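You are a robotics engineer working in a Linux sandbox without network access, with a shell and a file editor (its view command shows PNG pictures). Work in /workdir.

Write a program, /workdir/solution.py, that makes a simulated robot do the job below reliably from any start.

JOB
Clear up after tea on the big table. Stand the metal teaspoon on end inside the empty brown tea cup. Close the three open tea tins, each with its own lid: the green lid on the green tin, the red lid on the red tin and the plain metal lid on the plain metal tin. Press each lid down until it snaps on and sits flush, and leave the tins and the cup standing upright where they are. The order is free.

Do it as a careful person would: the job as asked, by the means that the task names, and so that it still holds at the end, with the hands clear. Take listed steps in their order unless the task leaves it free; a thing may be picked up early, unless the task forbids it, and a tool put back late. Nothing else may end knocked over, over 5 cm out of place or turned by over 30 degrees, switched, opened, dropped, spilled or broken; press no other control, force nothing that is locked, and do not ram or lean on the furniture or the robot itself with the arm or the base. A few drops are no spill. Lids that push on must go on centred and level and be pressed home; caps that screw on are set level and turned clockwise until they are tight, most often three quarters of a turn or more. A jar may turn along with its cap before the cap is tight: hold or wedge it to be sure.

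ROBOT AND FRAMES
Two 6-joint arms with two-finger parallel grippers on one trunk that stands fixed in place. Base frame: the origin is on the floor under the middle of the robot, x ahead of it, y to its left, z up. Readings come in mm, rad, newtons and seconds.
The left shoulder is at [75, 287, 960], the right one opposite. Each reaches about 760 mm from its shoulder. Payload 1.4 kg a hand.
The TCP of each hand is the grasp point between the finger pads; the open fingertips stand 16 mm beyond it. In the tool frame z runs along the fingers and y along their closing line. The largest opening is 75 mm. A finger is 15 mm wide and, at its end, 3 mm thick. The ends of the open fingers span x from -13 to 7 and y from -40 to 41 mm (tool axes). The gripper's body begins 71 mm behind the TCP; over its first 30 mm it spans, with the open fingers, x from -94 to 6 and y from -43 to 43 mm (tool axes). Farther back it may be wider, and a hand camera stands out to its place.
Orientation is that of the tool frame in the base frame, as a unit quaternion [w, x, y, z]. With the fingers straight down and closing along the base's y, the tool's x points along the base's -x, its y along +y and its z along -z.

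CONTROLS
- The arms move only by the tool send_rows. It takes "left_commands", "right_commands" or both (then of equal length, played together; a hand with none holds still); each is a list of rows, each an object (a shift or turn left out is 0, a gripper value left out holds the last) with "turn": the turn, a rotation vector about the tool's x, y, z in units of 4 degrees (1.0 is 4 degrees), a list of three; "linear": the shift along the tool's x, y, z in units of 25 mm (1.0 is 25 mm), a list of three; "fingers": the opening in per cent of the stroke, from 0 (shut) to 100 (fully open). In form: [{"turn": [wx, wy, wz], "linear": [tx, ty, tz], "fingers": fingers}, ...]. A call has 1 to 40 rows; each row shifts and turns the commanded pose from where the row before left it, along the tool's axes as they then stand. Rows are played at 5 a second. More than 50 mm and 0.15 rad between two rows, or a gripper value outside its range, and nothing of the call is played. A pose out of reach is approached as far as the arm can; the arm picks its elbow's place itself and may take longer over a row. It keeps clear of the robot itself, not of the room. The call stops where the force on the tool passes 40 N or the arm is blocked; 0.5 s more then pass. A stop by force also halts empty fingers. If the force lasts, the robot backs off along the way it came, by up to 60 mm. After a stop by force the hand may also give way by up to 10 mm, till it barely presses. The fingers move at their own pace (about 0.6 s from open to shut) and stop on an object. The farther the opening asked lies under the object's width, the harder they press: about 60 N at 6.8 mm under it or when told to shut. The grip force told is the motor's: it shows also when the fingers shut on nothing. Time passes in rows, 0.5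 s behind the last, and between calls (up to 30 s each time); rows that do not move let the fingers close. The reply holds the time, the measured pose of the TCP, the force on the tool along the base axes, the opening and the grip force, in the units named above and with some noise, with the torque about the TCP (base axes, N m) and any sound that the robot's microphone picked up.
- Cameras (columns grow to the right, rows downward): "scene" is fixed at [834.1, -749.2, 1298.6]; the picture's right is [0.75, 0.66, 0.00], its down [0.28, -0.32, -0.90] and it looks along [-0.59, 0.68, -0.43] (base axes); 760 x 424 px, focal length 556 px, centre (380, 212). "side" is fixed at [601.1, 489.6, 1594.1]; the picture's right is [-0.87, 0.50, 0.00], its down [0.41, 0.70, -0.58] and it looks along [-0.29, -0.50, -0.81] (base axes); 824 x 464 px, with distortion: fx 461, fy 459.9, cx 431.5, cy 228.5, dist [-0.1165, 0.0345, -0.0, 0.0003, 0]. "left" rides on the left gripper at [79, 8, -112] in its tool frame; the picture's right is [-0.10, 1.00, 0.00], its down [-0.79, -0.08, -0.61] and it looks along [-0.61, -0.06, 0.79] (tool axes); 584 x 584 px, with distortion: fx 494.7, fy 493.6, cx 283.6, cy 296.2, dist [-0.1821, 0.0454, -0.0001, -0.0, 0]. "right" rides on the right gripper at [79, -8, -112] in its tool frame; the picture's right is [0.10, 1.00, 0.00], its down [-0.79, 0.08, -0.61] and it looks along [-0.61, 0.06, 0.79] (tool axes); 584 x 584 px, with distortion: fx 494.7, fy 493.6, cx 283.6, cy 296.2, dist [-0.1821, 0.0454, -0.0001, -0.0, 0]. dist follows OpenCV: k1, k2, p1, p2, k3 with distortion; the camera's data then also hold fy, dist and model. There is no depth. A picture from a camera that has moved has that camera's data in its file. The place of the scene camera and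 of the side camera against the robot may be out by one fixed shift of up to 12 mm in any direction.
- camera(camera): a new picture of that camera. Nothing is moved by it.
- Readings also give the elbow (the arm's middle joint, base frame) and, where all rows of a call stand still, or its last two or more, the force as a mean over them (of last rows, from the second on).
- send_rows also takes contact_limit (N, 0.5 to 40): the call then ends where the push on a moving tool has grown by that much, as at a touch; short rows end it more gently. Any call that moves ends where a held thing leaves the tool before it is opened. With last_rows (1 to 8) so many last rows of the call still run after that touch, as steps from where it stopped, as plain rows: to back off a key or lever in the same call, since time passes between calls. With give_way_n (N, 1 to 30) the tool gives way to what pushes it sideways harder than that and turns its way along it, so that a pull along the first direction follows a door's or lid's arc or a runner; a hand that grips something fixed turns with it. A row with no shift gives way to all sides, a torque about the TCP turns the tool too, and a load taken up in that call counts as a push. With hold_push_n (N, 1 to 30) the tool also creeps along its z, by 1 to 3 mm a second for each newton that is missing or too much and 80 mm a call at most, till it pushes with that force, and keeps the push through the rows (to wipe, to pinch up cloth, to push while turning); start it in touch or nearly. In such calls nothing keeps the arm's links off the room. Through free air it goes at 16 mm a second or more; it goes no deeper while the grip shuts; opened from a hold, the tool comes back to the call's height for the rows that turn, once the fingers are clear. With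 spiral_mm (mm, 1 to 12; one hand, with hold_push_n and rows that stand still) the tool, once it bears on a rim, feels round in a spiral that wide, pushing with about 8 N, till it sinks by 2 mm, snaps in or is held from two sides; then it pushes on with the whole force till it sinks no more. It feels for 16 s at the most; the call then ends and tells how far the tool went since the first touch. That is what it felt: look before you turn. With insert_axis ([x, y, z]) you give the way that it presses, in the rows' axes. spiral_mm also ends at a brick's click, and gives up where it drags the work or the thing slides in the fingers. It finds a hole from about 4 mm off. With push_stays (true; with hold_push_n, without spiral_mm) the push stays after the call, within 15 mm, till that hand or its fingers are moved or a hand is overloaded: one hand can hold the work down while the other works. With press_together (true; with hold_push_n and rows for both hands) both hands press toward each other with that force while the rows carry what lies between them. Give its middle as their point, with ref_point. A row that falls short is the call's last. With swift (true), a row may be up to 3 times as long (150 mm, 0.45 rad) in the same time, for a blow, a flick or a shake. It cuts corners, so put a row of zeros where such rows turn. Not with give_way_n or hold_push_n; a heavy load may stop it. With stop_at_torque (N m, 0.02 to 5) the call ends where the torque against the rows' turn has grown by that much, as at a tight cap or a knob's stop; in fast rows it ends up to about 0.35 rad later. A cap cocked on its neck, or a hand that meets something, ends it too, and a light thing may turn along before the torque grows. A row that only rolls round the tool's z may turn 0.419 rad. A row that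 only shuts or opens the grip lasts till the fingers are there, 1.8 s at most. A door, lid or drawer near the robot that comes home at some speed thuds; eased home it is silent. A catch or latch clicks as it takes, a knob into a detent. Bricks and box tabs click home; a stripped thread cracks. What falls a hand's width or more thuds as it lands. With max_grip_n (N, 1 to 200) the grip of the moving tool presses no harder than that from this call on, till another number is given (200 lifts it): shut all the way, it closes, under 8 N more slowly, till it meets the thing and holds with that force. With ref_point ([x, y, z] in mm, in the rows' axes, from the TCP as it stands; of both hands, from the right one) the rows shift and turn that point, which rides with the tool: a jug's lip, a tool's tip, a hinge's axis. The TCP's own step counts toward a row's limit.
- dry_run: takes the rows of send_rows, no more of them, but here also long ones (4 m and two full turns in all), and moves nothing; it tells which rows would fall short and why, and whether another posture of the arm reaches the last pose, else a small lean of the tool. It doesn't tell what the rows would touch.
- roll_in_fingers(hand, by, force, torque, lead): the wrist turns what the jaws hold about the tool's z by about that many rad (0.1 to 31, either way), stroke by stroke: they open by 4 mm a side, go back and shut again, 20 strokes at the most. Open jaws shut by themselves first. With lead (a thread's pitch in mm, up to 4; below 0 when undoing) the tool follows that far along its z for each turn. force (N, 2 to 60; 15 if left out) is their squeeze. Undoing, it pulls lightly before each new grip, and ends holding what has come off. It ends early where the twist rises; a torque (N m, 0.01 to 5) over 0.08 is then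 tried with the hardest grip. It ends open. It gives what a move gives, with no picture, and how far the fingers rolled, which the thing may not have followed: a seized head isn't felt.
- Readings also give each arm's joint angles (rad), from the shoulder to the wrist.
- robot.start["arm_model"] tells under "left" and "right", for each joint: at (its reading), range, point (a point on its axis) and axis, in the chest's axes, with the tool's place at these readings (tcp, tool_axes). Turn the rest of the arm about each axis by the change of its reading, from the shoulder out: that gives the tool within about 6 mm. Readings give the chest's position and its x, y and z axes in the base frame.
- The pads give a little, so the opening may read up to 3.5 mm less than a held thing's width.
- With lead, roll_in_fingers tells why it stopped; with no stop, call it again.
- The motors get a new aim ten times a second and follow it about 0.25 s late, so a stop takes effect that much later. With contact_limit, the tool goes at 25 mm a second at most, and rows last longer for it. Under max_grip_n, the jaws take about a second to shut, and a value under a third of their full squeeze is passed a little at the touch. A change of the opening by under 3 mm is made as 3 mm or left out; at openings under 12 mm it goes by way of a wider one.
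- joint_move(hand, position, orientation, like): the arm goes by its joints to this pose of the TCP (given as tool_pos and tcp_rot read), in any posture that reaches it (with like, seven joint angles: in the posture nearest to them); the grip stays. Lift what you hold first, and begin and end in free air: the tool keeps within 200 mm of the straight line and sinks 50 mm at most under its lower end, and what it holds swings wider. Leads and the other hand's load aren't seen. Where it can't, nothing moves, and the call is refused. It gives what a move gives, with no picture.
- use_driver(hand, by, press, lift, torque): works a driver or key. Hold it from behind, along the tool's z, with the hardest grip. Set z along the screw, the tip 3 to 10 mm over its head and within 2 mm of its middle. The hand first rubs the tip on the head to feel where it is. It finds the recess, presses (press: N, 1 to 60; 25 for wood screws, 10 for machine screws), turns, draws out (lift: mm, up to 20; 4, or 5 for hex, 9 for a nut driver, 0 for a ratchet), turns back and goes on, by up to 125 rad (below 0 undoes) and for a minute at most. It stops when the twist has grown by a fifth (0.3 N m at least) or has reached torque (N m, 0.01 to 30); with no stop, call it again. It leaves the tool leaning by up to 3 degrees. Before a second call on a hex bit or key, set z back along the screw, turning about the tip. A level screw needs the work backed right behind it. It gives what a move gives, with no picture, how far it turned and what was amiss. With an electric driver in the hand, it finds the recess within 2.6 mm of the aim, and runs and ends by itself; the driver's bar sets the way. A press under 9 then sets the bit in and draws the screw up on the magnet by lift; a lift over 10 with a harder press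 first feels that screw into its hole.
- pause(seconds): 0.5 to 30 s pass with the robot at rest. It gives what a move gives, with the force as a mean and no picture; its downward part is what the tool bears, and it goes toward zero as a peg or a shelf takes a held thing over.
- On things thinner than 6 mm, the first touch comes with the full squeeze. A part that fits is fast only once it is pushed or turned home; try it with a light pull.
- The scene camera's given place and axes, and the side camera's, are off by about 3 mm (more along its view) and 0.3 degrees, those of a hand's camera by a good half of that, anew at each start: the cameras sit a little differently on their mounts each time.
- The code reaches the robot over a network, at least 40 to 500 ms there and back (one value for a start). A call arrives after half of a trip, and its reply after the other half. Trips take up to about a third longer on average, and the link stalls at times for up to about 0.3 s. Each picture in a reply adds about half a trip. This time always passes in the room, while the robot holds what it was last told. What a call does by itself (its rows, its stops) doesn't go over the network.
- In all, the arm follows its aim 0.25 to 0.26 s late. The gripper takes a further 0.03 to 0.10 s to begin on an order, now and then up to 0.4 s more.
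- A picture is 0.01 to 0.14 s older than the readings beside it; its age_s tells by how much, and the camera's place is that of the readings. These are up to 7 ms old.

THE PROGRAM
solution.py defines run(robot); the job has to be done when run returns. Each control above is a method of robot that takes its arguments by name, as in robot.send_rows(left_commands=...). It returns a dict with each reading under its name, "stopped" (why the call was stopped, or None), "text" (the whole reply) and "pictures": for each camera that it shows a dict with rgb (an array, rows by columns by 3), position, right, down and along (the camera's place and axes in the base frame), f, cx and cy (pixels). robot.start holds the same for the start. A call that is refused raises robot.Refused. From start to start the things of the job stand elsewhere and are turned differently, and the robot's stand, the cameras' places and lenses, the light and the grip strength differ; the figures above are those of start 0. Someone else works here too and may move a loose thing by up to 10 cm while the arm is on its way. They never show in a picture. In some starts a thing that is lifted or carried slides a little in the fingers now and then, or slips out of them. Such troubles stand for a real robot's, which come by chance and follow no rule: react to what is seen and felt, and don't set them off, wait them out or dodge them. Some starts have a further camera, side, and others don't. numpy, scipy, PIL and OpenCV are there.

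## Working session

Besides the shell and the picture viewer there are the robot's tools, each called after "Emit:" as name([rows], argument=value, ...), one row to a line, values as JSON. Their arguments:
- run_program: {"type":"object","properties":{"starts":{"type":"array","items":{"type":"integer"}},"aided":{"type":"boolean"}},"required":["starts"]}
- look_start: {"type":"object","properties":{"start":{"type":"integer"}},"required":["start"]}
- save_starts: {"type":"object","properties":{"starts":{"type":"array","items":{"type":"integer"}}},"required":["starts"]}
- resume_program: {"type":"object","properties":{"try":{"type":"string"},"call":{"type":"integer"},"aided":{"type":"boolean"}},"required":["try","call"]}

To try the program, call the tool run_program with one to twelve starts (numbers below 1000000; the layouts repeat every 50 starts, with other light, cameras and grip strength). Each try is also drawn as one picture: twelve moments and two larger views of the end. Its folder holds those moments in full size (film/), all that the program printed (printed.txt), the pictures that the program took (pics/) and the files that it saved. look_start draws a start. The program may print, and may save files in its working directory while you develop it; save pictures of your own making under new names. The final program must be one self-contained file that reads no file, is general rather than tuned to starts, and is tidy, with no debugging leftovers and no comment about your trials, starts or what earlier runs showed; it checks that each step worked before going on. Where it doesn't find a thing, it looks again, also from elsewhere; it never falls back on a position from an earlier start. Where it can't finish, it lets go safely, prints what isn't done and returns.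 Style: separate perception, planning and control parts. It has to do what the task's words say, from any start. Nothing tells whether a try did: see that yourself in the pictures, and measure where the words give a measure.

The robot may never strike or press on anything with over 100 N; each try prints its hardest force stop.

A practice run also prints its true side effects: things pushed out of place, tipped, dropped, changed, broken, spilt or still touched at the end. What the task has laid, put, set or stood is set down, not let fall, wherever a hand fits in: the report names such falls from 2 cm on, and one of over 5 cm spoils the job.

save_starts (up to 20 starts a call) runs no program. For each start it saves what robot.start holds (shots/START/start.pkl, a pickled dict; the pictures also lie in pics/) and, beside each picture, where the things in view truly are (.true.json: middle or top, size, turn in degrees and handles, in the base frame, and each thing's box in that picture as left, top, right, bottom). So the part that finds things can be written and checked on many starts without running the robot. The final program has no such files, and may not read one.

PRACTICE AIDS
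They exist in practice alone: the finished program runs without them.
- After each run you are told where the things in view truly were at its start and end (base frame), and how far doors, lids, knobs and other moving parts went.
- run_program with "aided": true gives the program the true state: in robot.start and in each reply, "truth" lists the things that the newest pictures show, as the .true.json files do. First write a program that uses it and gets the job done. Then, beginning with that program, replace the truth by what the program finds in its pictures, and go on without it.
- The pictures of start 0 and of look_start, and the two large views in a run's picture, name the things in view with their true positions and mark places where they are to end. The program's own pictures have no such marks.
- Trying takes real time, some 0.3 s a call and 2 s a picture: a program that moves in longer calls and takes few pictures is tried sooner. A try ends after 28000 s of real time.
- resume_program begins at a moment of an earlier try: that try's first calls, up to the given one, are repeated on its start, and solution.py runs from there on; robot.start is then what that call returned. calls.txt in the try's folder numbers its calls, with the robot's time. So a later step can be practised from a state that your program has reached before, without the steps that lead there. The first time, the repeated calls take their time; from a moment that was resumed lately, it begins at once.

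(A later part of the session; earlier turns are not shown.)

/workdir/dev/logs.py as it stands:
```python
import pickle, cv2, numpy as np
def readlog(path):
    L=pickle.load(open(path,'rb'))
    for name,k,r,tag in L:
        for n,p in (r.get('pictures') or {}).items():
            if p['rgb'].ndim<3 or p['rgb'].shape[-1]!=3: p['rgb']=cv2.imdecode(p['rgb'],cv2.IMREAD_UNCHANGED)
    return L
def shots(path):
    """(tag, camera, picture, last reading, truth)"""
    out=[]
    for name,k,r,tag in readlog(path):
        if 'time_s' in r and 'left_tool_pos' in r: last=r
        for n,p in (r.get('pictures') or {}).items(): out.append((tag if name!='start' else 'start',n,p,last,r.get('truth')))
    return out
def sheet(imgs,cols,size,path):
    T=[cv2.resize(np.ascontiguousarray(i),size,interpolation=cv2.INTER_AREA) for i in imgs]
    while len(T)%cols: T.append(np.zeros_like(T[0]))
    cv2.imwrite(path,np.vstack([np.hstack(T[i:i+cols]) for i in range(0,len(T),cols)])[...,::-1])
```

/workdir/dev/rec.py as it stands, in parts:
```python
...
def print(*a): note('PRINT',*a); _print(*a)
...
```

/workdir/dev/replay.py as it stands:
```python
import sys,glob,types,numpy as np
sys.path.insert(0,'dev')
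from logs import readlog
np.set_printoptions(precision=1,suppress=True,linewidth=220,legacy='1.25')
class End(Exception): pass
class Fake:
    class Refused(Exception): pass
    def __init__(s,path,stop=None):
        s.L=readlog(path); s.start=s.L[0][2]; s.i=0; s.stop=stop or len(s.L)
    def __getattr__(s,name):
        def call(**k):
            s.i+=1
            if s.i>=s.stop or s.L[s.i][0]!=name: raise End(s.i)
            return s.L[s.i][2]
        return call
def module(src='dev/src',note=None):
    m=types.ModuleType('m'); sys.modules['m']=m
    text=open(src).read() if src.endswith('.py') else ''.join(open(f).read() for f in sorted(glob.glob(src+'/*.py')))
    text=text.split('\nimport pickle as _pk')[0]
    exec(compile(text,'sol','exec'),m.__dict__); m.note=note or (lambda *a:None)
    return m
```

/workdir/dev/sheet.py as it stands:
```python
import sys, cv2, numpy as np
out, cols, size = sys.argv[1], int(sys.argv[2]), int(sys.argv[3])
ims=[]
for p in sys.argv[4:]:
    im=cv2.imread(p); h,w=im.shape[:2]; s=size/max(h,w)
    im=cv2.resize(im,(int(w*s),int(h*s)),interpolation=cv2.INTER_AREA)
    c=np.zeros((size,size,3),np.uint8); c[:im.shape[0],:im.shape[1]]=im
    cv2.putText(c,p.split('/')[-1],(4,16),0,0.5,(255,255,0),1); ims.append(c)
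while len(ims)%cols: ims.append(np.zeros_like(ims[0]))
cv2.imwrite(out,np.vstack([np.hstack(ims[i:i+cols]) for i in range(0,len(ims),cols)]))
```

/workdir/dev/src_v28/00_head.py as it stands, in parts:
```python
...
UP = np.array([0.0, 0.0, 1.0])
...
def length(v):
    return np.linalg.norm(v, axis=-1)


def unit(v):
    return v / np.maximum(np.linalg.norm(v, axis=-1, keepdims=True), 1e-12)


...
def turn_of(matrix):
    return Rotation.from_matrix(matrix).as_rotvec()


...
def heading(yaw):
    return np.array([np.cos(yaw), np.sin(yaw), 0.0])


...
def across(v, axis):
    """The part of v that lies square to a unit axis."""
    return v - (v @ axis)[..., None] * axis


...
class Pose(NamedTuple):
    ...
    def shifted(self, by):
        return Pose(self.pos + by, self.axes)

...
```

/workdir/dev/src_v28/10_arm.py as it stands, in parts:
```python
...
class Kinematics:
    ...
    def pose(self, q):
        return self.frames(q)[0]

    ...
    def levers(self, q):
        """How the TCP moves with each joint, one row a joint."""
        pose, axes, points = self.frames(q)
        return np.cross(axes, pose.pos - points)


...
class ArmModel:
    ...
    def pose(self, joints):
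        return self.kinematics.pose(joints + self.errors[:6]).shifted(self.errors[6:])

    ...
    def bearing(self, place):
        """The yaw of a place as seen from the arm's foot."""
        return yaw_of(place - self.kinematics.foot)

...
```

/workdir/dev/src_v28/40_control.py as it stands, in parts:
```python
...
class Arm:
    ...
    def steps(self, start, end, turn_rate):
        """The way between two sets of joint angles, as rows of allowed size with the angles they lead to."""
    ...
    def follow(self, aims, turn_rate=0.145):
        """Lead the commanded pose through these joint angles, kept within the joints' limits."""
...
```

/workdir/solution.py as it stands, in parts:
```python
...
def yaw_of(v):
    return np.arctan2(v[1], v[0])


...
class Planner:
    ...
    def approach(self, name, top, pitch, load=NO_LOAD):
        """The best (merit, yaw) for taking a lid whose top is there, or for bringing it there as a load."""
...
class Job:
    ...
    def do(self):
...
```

Emit:
resume_program(try="033_start146", call=121, aided=true)

```text
start 146: the program ran to its end; ended at 230 s after 43 calls; force stops 0; side effects: covered tin/cap is still touched; picture: runs/036_start146/film.png
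truly, at the start (base frame, mm): tea caddy middle [560.0, -148.0, 794.0], turned -78.0 degrees; tea caddy middle [546.0, 135.0, 794.0], turned 15.0 degrees; tea tin middle [585.0, 26.0, 805.0], turned 27.0 degrees; teaspoon middle [435.0, 13.0, 747.0], turned -41.0 degrees; brown tea cup middle [546.0, 350.0, 779.0], turned -17.0 degrees; tea caddy lid middle [450.0, 140.0, 754.0], turned 90.0 degrees; tea caddy lid middle [450.0, -240.0, 754.0], turned 90.0 degrees; tea tin lid middle [440.0, -120.0, 754.0], turned 90.0 degrees
truly, at the end (base frame, mm): tea caddy middle [561.0, -148.0, 794.0], turned -71.0 degrees; tea caddy middle [547.0, 138.0, 794.0], turned 8.0 degrees; tea tin middle [581.0, 30.0, 806.0], turned 22.0 degrees; teaspoon middle [435.0, 13.0, 747.0], turned -41.0 degrees; brown tea cup middle [546.0, 350.0, 779.0], turned -17.0 degrees; tea tin lid middle [581.0, 29.0, 861.0], turned 105.0 degrees; tea caddy lid middle [547.0, 138.0, 839.0], turned 82.0 degrees; green tea cup middle [700.0, -60.0, 779.0], turned 90.0 degrees; tea caddy lid middle [561.0, -148.0, 839.0], turned 89.0 degrees; sesame mortar middle [730.0, 90.0, 772.0], turned 90.0 degrees; pestle middle [730.0, 196.0, 753.0], turned 91.0 degrees; coffee mill crank middle [740.0, 253.0, 907.0], turned to -0.0 degrees (shut 0.0, open 360.0); coffee mill middle [740.0, 310.0, 808.0], turned -90.0 degrees; coffee mill drawer middle [730.0, 310.0, 765.0], slid to -0.0 (shut 0.0, open 70.0); coffee bean cup middle [850.0, 210.0, 770.0], turned 90.0 degrees; takoyaki griddle middle [750.0, -270.0, 775.0], turned -90.0 degrees
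truly, parts that move: coffee mill crank turns from 0 (shut) to 360 (open) degrees: -0 at the start, -0 to -0 on the way, -0 at the end; coffee mill drawer slides from 0 (shut) to 70 (open) mm: -0 at the start, -0 to -0 on the way, -0 at the end
B0.31 f4 lean 0.12 pitch 34.9 pull [ 28.2 -21.   48.4] err 0.056 dev [ -5.  -11.8] F [-5.6  0.3] 0 ([582.0, 27.0, 806.0], 1)
B0.31 f7 lean 0.12 pitch 35.1 pull [49.1 28.6 39. ] err 0.117 dev [ -3.8 -13.9] F [3.8 7.6] 0 ([582.0, 27.0, 805.0], 0)
B0.31 f10 lean 0.12 pitch 35.2 pull [73.5 37.4 65.4] err 0.176 dev [ -3.8 -15.2] F [ 3.1 10.4] 0 ([582.0, 27.0, 805.0], 0)
B0.31 f13 lean 0.12 pitch 35.2 pull [95.3 48.9 89.8] err 0.234 dev [ -3.8 -16.4] F [-5.8 12.2] 0 ([582.0, 27.0, 805.0], 0)
B0.31 f16 lean 0.12 pitch 35.4 pull [122.7  48.4 123.6] err 0.295 dev [ -4.1 -17.6] F [-0.1 16.1] 0 ([582.0, 27.0, 805.0], 0)
B0.31 f19 lean 0.23 pitch 35.2 pull [131.3  74.1  87.5] err 0.293 dev [ -3.5 -19.1] F [-7.7 18.8] 1 ([582.0, 27.0, 806.0], 0)
B0.31 f22 lean 0.32 pitch 36.3 pull [149.8  75.6  84.8] err 0.310 dev [  1.  -19.4] F [-7.2 20.8] 1 ([584.0, 27.0, 807.0], 2)
stopped in row 2 (left hand): the arm was blocked; the commanded pose is now the measured one
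rest pitch 36.2 pull [ 2.9 11.3  9.9] err 0.025 dev [  1.1 -14.5] F [7.9 2.3] 1 ([583.0, 29.0, 807.0], 2)
B1 f4 lean 0.12 pitch 35.5 pull [29.8 12.4 23.3] err 0.066 dev [ -2.7 -16. ] F [-2.7  2.7] 1 ([581.0, 30.0, 806.0], 1)
B1 f10 lean 0.12 pitch 35.0 pull [71.5 38.8 61.4] err 0.172 dev [ -4.6 -18.2] F [-1.3  9.2] 1 ([580.0, 30.0, 806.0], 0)
B1 f16 lean 0.12 pitch 34.7 pull [119.6  54.1 107.4] err 0.281 dev [ -6.6 -20.7] F [-3.3 14.9] 1 ([580.0, 30.0, 805.0], 0)
B1 f17 lean 0.12 pitch 35.0 pull [136.3  46.  124.4] err 0.307 dev [ -6.7 -21. ] F [ 1.3 18.4] 1 ([580.0, 30.0, 805.0], 0)
stopped in row 2 (left hand): the arm was blocked; the commanded pose is now the measured one
rest pitch 35.6 pull [10.8  1.2  0.9] err 0.017 dev [ -2.6 -15.7] F [-6.6 -0.1] 1 ([581.0, 30.0, 806.0], 0)
```

```bash
cd /workdir && cat > dev/b3.py <<'EOF'
def body(robot,arm,seat):
    d=heading(arm.model.bearing(seat.pos))
    K=np.array([80,80,80,10,10,10])*1e3
    def bear(pose,force,wrist):
        joints = arm.model.joints(pose.shifted((arm.pose.pos - pose.pos)[2] * UP))
        stretch=arm.model.kinematics.levers(joints)@(-force*UP)/K
        aim=joints+stretch; aim[3]=arm.joints[3]+wrist
        arm.follow([aim],turn_rate=0.03)
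    def show(tag):
        r=arm.reply; s=arm.side
        t=robot.camera(camera='scene').get('truth') or []
        tin=[x for x in t if x.get('name')=='tea tin']
        err=length(turn_of(arm.model.pose(arm.aim).axes@arm.pose.axes.T))
        print(tag,'pitch %.1f'%(180-np.degrees(arm.joints[1:4]).sum()),'pull',(arm.aim-arm.joints)[1:4]*1e3,'err %.3f'%err,'dev',np.array([(arm.pose.pos-seat.pos)@d,(arm.pose.pos-seat.pos)[2]]),'F',np.array([np.array(r[s+'_force'])@d,r[s+'_force'][2]]),arm.snaps,tin and (tin[0]['centre'],tin[0]['tilt']))
    for seq in ([(4,.04),(10,.1),(10,.125),(10,.14),(10,.155),(10,.17)],[(4,.04),(10,.08),(16,.105),(19,.105),(22,.105),(25,.105),(28,.105),(31,.105)]):
        try:
            for f,w in seq:
                bear(seat,f,w); show(f'f{f} w{w}')
                if abs((arm.pose.pos-seat.pos)@d)>11: break
        except Setback as e: print(e)
        for _ in range(2): bear(seat,1.0,0.01)
        show('rest')
EOF
python dev/mkexp.py runs/033_start146 110 dev/b3.py
```

```text
resume at 121
```

Emit:
resume_program(try="033_start146", call=121, aided=true)

```text
start 146: the program ran to its end; ended at 197 s after 10 calls; force stops 0; side effects: covered tin/cap is still touched; picture: runs/037_start146/film.png
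truly, at the start (base frame, mm): tea caddy middle [560.0, -148.0, 794.0], turned -78.0 degrees; tea caddy middle [546.0, 135.0, 794.0], turned 15.0 degrees; tea tin middle [585.0, 26.0, 805.0], turned 27.0 degrees; teaspoon middle [435.0, 13.0, 747.0], turned -41.0 degrees; brown tea cup middle [546.0, 350.0, 779.0], turned -17.0 degrees; tea caddy lid middle [450.0, 140.0, 754.0], turned 90.0 degrees; tea caddy lid middle [450.0, -240.0, 754.0], turned 90.0 degrees; tea tin lid middle [440.0, -120.0, 754.0], turned 90.0 degrees
truly, at the end (base frame, mm): tea caddy middle [561.0, -148.0, 794.0], turned -71.0 degrees; tea caddy middle [547.0, 138.0, 794.0], turned 8.0 degrees; tea tin middle [615.0, 11.0, 806.0], turned 26.0 degrees; teaspoon middle [435.0, 13.0, 747.0], turned -41.0 degrees; brown tea cup middle [546.0, 350.0, 779.0], turned -17.0 degrees; tea tin lid middle [614.0, 11.0, 879.0], turned 108.0 degrees; tea caddy lid middle [547.0, 138.0, 839.0], turned 82.0 degrees; green tea cup middle [700.0, -60.0, 779.0], turned 90.0 degrees; tea caddy lid middle [561.0, -148.0, 839.0], turned 89.0 degrees; sesame mortar middle [730.0, 90.0, 772.0], turned 90.0 degrees; pestle middle [730.0, 196.0, 753.0], turned 91.0 degrees; coffee mill crank middle [740.0, 253.0, 907.0], turned to -0.0 degrees (shut 0.0, open 360.0); takoyaki griddle middle [750.0, -270.0, 775.0], turned -90.0 degrees; coffee bean cup middle [850.0, 210.0, 770.0], turned 90.0 degrees; coffee mill middle [740.0, 310.0, 808.0], turned -90.0 degrees; coffee mill drawer middle [730.0, 310.0, 765.0], slid to -0.0 (shut 0.0, open 70.0)
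truly, parts that move: coffee mill crank turns from 0 (shut) to 360 (open) degrees: -0 at the start, -0 to -0 on the way, -0 at the end; coffee mill drawer slides from 0 (shut) to 70 (open) mm: -0 at the start, -0 to -0 on the way, -0 at the end
f4 w0.04 pitch 43.9 pull [  4.5  -5.4 -15. ] err 0.016 dev [31.9 -1.2] F [4.8 1.8] 0 ([615.0, 10.0, 806.0], 0)
rest pitch 43.8 pull [-16.6 -13.4   9. ] err 0.021 dev [31.5  1. ] F [ 0.1 -2. ] 0 ([615.0, 10.0, 805.0], 0)
f4 w0.04 pitch 43.2 pull [ 13.  -23.2  44.8] err 0.035 dev [28.1 -2.1] F [4.4 1.4] 0 ([613.0, 11.0, 806.0], 2)
rest pitch 44.2 pull [ -4.  -22.8   5.9] err 0.021 dev [31.4  6.5] F [ 8.4 -1.8] 0 ([615.0, 11.0, 806.0], 0)
```

```bash
cd /workdir && sed -i 's/aim=joints+stretch; aim\[3\]=arm.joints\[3\]+wrist/aim=joints+stretch; aim[3]=joints[3]+wrist if force<5 else arm.joints[3]+wrist/; s/(4,.04)/(4,.02)/g' dev/b3.py && python dev/mkexp.py runs/033_start146 110 dev/b3.py
```

```text
resume at 121
```

Emit:
resume_program(try="033_start146", call=121, aided=true)

```text
start 146: the program ran to its end; ended at 217 s after 31 calls; force stops 0; side effects: covered tin/cap is still touched; picture: runs/038_start146/film.png
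truly, at the start (base frame, mm): tea caddy middle [560.0, -148.0, 794.0], turned -78.0 degrees; tea caddy middle [546.0, 135.0, 794.0], turned 15.0 degrees; tea tin middle [585.0, 26.0, 805.0], turned 27.0 degrees; teaspoon middle [435.0, 13.0, 747.0], turned -41.0 degrees; brown tea cup middle [546.0, 350.0, 779.0], turned -17.0 degrees; tea caddy lid middle [450.0, 140.0, 754.0], turned 90.0 degrees; tea caddy lid middle [450.0, -240.0, 754.0], turned 90.0 degrees; tea tin lid middle [440.0, -120.0, 754.0], turned 90.0 degrees
truly, at the end (base frame, mm): tea caddy middle [561.0, -148.0, 794.0], turned -71.0 degrees; tea caddy middle [547.0, 138.0, 794.0], turned 8.0 degrees; tea tin middle [586.0, 26.0, 806.0], turned 26.0 degrees; teaspoon middle [435.0, 13.0, 747.0], turned -41.0 degrees; brown tea cup middle [546.0, 350.0, 779.0], turned -17.0 degrees; tea tin lid middle [586.0, 26.0, 862.0], turned 107.0 degrees; tea caddy lid middle [547.0, 138.0, 839.0], turned 82.0 degrees; green tea cup middle [700.0, -60.0, 779.0], turned 90.0 degrees; tea caddy lid middle [561.0, -148.0, 839.0], turned 89.0 degrees; sesame mortar middle [730.0, 90.0, 772.0], turned 90.0 degrees; pestle middle [730.0, 196.0, 753.0], turned 91.0 degrees; coffee mill crank middle [740.0, 253.0, 907.0], turned to -0.0 degrees (shut 0.0, open 360.0); coffee mill middle [740.0, 310.0, 808.0], turned -90.0 degrees; coffee bean cup middle [850.0, 210.0, 770.0], turned 90.0 degrees; coffee mill drawer middle [730.0, 310.0, 765.0], slid to -0.0 (shut 0.0, open 70.0); takoyaki griddle middle [750.0, -270.0, 775.0], turned -90.0 degrees
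truly, parts that move: coffee mill crank turns from 0 (shut) to 360 (open) degrees: -0 at the start, -0 to -0 on the way, -0 at the end; coffee mill drawer slides from 0 (shut) to 70 (open) mm: -0 at the start, -0 to -0 on the way, -0 at the end
f4 w0.02 pitch 35.3 pull [ 25.8 -16.6  43.1] err 0.052 dev [ -3.1 -11.7] F [1.  0.4] 0 ([584.0, 27.0, 806.0], 1)
f10 w0.1 pitch 35.6 pull [ 76.8  25.5 126.1] err 0.228 dev [ -2.9 -15.3] F [-3.4  7.4] 0 ([585.0, 26.0, 805.0], 0)
f10 w0.125 pitch 35.6 pull [ 75.9  41.  123.7] err 0.241 dev [ -2.4 -15.3] F [ 4.7 10.5] 0 ([585.0, 26.0, 805.0], 0)
f10 w0.14 pitch 35.5 pull [ 77.6  38.3 138.7] err 0.255 dev [ -3.2 -15.5] F [ 5.2 10.3] 0 ([585.0, 26.0, 805.0], 0)
f10 w0.155 pitch 35.4 pull [ 79.1  36.2 154.2] err 0.270 dev [ -3.9 -15.7] F [4.1 8.6] 0 ([585.0, 26.0, 805.0], 0)
f10 w0.17 pitch 35.3 pull [ 77.9  38.2 169.4] err 0.286 dev [ -3.8 -16. ] F [2.4 8.5] 0 ([585.0, 26.0, 806.0], 0)
rest pitch 36.1 pull [ 9.7  0.  11.7] err 0.021 dev [ -0.5 -12.4] F [-6.1 -0.3] 0 ([585.0, 26.0, 805.0], 0)
f4 w0.02 pitch 36.0 pull [30.3 13.9 20.8] err 0.065 dev [ -0.6 -12.9] F [0.1 4.1] 0 ([585.0, 26.0, 805.0], 0)
f10 w0.08 pitch 36.0 pull [73.3 34.4 88. ] err 0.196 dev [ -0.8 -15.2] F [ 3.3 11.4] 0 ([585.0, 26.0, 805.0], 0)
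f16 w0.105 pitch 35.8 pull [111.8  71.1 105.1] err 0.288 dev [ -0.7 -17.6] F [ 1.7 17.6] 0 ([585.0, 26.0, 805.0], 0)
f19 w0.105 pitch 35.9 pull [140.2  73.3 119. ] err 0.333 dev [ -1.6 -19.5] F [-1.2 20.4] 1 ([585.0, 26.0, 805.0], 0)
f22 w0.105 pitch 36.0 pull [166.8  78.  117.4] err 0.362 dev [ -1.9 -21. ] F [-9.1 22.5] 1 ([585.0, 26.0, 806.0], 0)
f25 w0.105 pitch 35.6 pull [181.1  91.  111.6] err 0.384 dev [ -2.5 -26.6] F [-5.  25.2] 1 ([585.0, 27.0, 806.0], 0)
stopped in row 3 (left hand): the arm was blocked; the commanded pose is now the measured one
rest pitch 36.7 pull [ 3.9  6.3 21.8] err 0.033 dev [  2.7 -15.9] F [-7.6  2. ] 1 ([586.0, 26.0, 806.0], 1)
```

```bash
cd /workdir && cat > dev/b4.py <<'EOF'
def body(robot,arm,seat):
    d=heading(arm.model.bearing(seat.pos))
    K=np.array([80,80,80,10,10,10])*1e3
    def bear(pose,force,rate=0.03):
        joints = arm.model.joints(pose.shifted((arm.pose.pos - pose.pos)[2] * UP))
        ahead=unit(across(pose.axes[:,2],UP))
        aim=joints+arm.model.kinematics.levers(joints)@(force*(0.2*ahead-UP))/K
        n=len(arm.steps(arm.aim,aim,rate))+1
        try: arm.follow([aim],turn_rate=rate)
        except Setback as e: print(str(e)[:60],'of',n)
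    def show(tag):
        r=arm.reply; s=arm.side
        t=robot.camera(camera='scene').get('truth') or []
        tin=[x for x in t if x.get('name')=='tea tin']
        err=length(turn_of(arm.model.pose(arm.aim).axes@arm.pose.axes.T))
        print(tag,'pitch %.1f'%(180-np.degrees(arm.joints[1:4]).sum()),'pull',(arm.aim-arm.joints)[1:4]*1e3,'err %.3f'%err,'dev',np.array([(arm.pose.pos-seat.pos)@d,(arm.pose.pos-seat.pos)[2]]),'F',np.array([np.array(r[s+'_force'])@d,r[s+'_force'][2]]),arm.snaps,tin and (tin[0]['centre'],tin[0]['tilt']))
    for f in (4,7,10,13,16,19,22,25,28,31,1,1):
        bear(seat,f); show(f'f{f}')
        if f>1 and abs((arm.pose.pos-seat.pos)@d)>10: break
EOF
python dev/mkexp.py runs/033_start146 110 dev/b4.py; grep -h blocked runs/015_start13/notes.txt runs/008_start0/printed.txt | cut -c1-200
```

```text
resume at 121
[143] !! stopped in row 2 (left hand): the arm was blocked (arm near the other arm); the commanded pose is now the measured one None
F32        t=56.4 cmd[ 446.13 -266.98  722.92] err[ 95.87   5.28 118.98] rot[  1.67 -22.21  -0.21] F[ 1.2 -0.4  3.7] w=73.3 g=60.0 stopped in row 3 (right hand): the arm was blocked; the commanded pos
```

Emit:
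resume_program(try="033_start146", call=121, aided=true)

```text
start 146: the program ran to its end; ended at 218 s after 24 calls; force stops 0; side effects: covered tin/cap is still touched; picture: runs/039_start146/film.png
truly, at the start (base frame, mm): tea caddy middle [560.0, -148.0, 794.0], turned -78.0 degrees; tea caddy middle [546.0, 135.0, 794.0], turned 15.0 degrees; tea tin middle [585.0, 26.0, 805.0], turned 27.0 degrees; teaspoon middle [435.0, 13.0, 747.0], turned -41.0 degrees; brown tea cup middle [546.0, 350.0, 779.0], turned -17.0 degrees; tea caddy lid middle [450.0, 140.0, 754.0], turned 90.0 degrees; tea caddy lid middle [450.0, -240.0, 754.0], turned 90.0 degrees; tea tin lid middle [440.0, -120.0, 754.0], turned 90.0 degrees
truly, at the end (base frame, mm): tea caddy middle [561.0, -148.0, 794.0], turned -71.0 degrees; tea caddy middle [547.0, 138.0, 794.0], turned 8.0 degrees; tea tin middle [585.0, 27.0, 806.0], turned 26.0 degrees; teaspoon middle [435.0, 13.0, 747.0], turned -41.0 degrees; brown tea cup middle [546.0, 350.0, 779.0], turned -17.0 degrees; tea tin lid middle [586.0, 27.0, 862.0], turned 107.0 degrees; tea caddy lid middle [547.0, 138.0, 839.0], turned 82.0 degrees; green tea cup middle [700.0, -60.0, 779.0], turned 90.0 degrees; tea caddy lid middle [561.0, -148.0, 839.0], turned 89.0 degrees; sesame mortar middle [730.0, 90.0, 772.0], turned 90.0 degrees; pestle middle [730.0, 196.0, 753.0], turned 91.0 degrees; coffee mill crank middle [740.0, 253.0, 907.0], turned to -0.0 degrees (shut 0.0, open 360.0); coffee mill middle [740.0, 310.0, 808.0], turned -90.0 degrees; coffee mill drawer middle [730.0, 310.0, 765.0], slid to -0.0 (shut 0.0, open 70.0); coffee bean cup middle [850.0, 210.0, 770.0], turned 90.0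 degrees; takoyaki griddle middle [750.0, -270.0, 775.0], turned -90.0 degrees
truly, parts that move: coffee mill crank turns from 0 (shut) to 360 (open) degrees: -0 at the start, -0 to -0 on the way, -0 at the end; coffee mill drawer slides from 0 (shut) to 70 (open) mm: -0 at the start, -0 to -0 on the way, -0 at the end
f4 pitch 34.9 pull [ 26.5 -18.3  38.9] err 0.047 dev [ -4.9 -11.6] F [-8.8 -0.9] 0 ([583.0, 28.0, 806.0], 1)
f7 pitch 35.9 pull [59.6  0.3 57. ] err 0.117 dev [ -2.4 -13.7] F [4.  6.9] 0 ([583.0, 27.0, 805.0], 0)
f10 pitch 35.7 pull [74.1 29.1 60.7] err 0.164 dev [ -2.2 -14.9] F [-4.8  8.2] 0 ([583.0, 27.0, 805.0], 0)
f13 pitch 36.0 pull [100.6  29.1  89.7] err 0.219 dev [ -2.2 -16. ] F [-3.5 12. ] 0 ([583.0, 27.0, 805.0], 0)
f16 pitch 36.0 pull [121.2  41.7 107.6] err 0.270 dev [ -2.2 -17. ] F [-0.7 16.5] 0 ([583.0, 27.0, 805.0], 0)
f19 pitch 35.7 pull [135.8  61.7 118.9] err 0.316 dev [ -2.4 -19.4] F [-1.8 19.7] 1 ([584.0, 27.0, 806.0], 0)
f22 pitch 35.4 pull [161.8  64.1 136.3] err 0.362 dev [ -4.4 -22.1] F [-2.2 22.4] 1 ([584.0, 27.0, 806.0], 0)
stopped in row 3 (left hand): the arm was blocked; the comma of 3
f25 pitch 36.8 pull [0. 0. 0.] err 0.000 dev [  0.2 -15. ] F [-5.8  0.4] 1 ([584.0, 27.0, 806.0], 0)
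stopped in row 33 (left hand): the arm was blocked; the comm of 33
f28 pitch 36.8 pull [0. 0. 0.] err 0.000 dev [  0.3 -15.5] F [-8.   1.6] 1 ([585.0, 27.0, 805.0], 0)
stopped in row 29 (left hand): the arm was blocked; the comm of 33
f31 pitch 36.9 pull [0. 0. 0.] err 0.000 dev [  0.7 -15.7] F [-11.    0.6] 1 ([585.0, 27.0, 805.0], 0)
f1 pitch 36.4 pull [ 4.8  7.1 10.8] err 0.024 dev [  1.5 -15.4] F [-4.9  2.3] 1 ([585.0, 27.0, 806.0], 0)
f1 pitch 36.4 pull [ 4.9  5.4 12.3] err 0.024 dev [  1.5 -15.4] F [-7.2  2.2] 1 ([585.0, 27.0, 806.0], 0)
```

View /workdir/runs/032_start212/film.png

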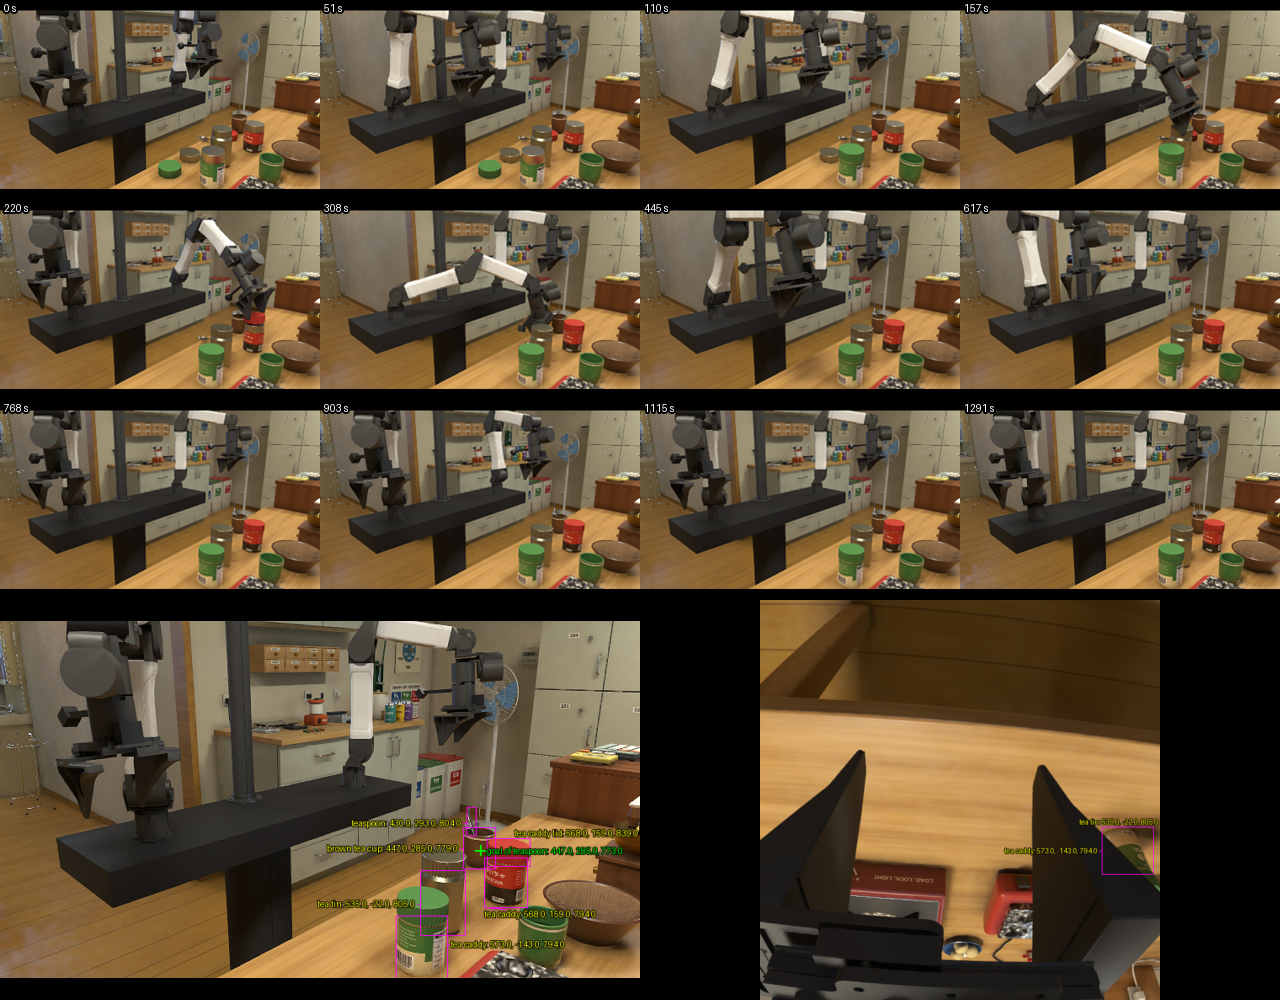

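```bash
cd /workdir && P=runs/032_start212/pics; python dev/sheet.py /tmp/a.png 3 420 $P/152_left.png $P/155_right.png $P/159_right.png $P/188_left.png $P/195_left.png $P/218_left.png
```

```text
(no output)
```

View /tmp/a.png

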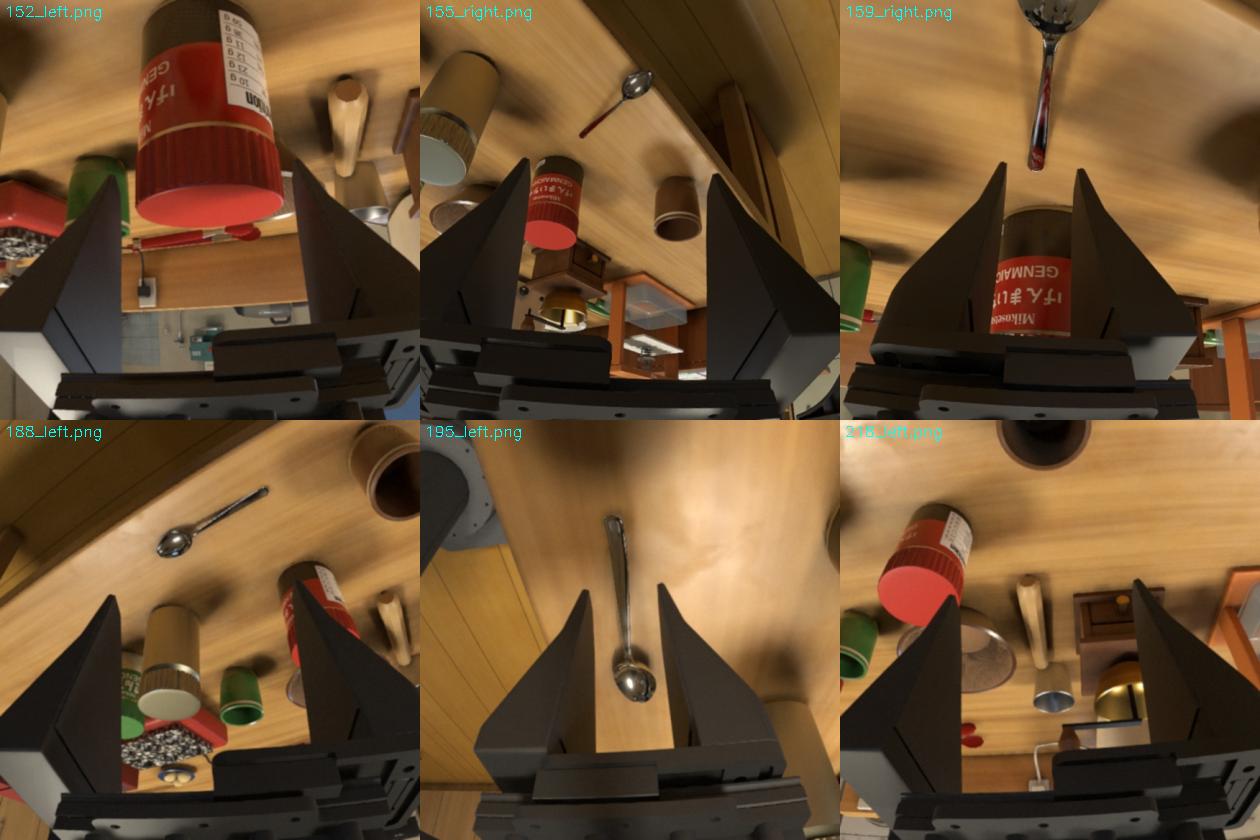

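```bash
cd /workdir && cat > dev/t75.py <<'EOF'
from replay import *
import time
run='runs/033_start219'; m=module(run+'/solution.py'); R=Fake(run+'/log.pkl',141)
old=m.plan_spoon
def ps(planners,scene):
    t=time.time(); p=old(planners,scene)
    print(R.i,scene.spoon.pos,'%.0f'%np.degrees(m.yaw_of(scene.spoon.axes[:,0])),p.side,'%.2f'%p.merit,p.grip,p.lay_at and (p.lay_at.pos,np.degrees(m.yaw_of(p.lay_at.axes[:,0]))),'%.1fs'%(time.time()-t))
    return p
m.plan_spoon=ps
try: m.Job(R).do()
except End as e: print('end',e)
run='runs/033_start146'; m=module(run+'/solution.py'); R=Fake(run+'/log.pkl',133)
J=m.Job(R)
try: J.do()
except End as e: print('end',e)
for p in J.planners:
    print(p.model.side,[(pitch,np.round(p.approach('metal tin',J.scene.places['metal tin'],pitch*m.DEG),1)) for pitch in (20,25,30,35,40)])
EOF
python dev/t75.py
```

```text
119 [430.5 -39.5 740.1] 91 right 11.21 SpoonGrip(facing=1, pitch=-0.2792526803190927, along=-28.0, roll=0.0) (array([430.5, -89.5, 740.1]), -90.00000000000001) 2.2s
122 [431.1 -34.8 739.9] 91 left 9.72 SpoonGrip(facing=-1, pitch=0.2792526803190927, along=-28.0, roll=0.0) (array([461.1,  65.2, 739.9]), 59.99999999999999) 3.3s
125 [431.1 -39.6 740. ] 92 right 11.32 SpoonGrip(facing=1, pitch=-0.2792526803190927, along=-28.0, roll=0.0) (array([431.1, -89.6, 740. ]), -90.00000000000001) 2.1s
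128 [431.6 -34.1 739.9] 91 left 9.66 SpoonGrip(facing=-1, pitch=0.2792526803190927, along=-28.0, roll=0.0) (array([461.6,  65.9, 739.9]), 59.99999999999999) 3.3s
spoon: no way to get at the spoon
128 [431.6 -34.1 739.9] 91 left 9.66 SpoonGrip(facing=-1, pitch=0.2792526803190927, along=-28.0, roll=0.0) (array([461.6,  65.9, 739.9]), 59.99999999999999) 3.4s
131 [431.3 -39.6 740.1] 92 right 11.31 SpoonGrip(facing=1, pitch=-0.2792526803190927, along=-28.0, roll=0.0) (array([431.3, -89.6, 740.1]), -90.00000000000001) 2.3s
134 [431.6 -34.1 739.9] 91 left 9.63 SpoonGrip(facing=-1, pitch=0.2792526803190927, along=-28.0, roll=0.0) (array([461.6,  65.9, 739.9]), 59.99999999999999) 3.3s
137 [431.3 -39.8 740. ] 92 right 11.33 SpoonGrip(facing=1, pitch=-0.2792526803190927, along=-28.0, roll=0.0) (array([431.3, -89.8, 740. ]), -90.00000000000001) 2.3s
spoon: no way to get at the spoon
137 [431.3 -39.8 740. ] 92 right 11.33 SpoonGrip(facing=1, pitch=-0.2792526803190927, along=-28.0, roll=0.0) (array([431.3, -89.8, 740. ]), -90.00000000000001) 2.2s
140 [431.4 -34.2 739.9] 91 left 9.68 SpoonGrip(facing=-1, pitch=0.2792526803190927, along=-28.0, roll=0.0) (array([461.4,  65.8, 739.9]), 59.99999999999999) 3.2s
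end 141
end 133
left [(20, array([-inf,  1.3])), (25, array([-inf,  1.3])), (30, array([-inf,  1.3])), (35, array([13.9, -0.5])), (40, array([13.8, -0.5]))]
right [(20, array([-inf,  2.3])), (25, array([-inf,  2.3])), (30, array([-inf,  2.3])), (35, array([-inf,  2.3])), (40, array([13.4,  0.6]))]
```

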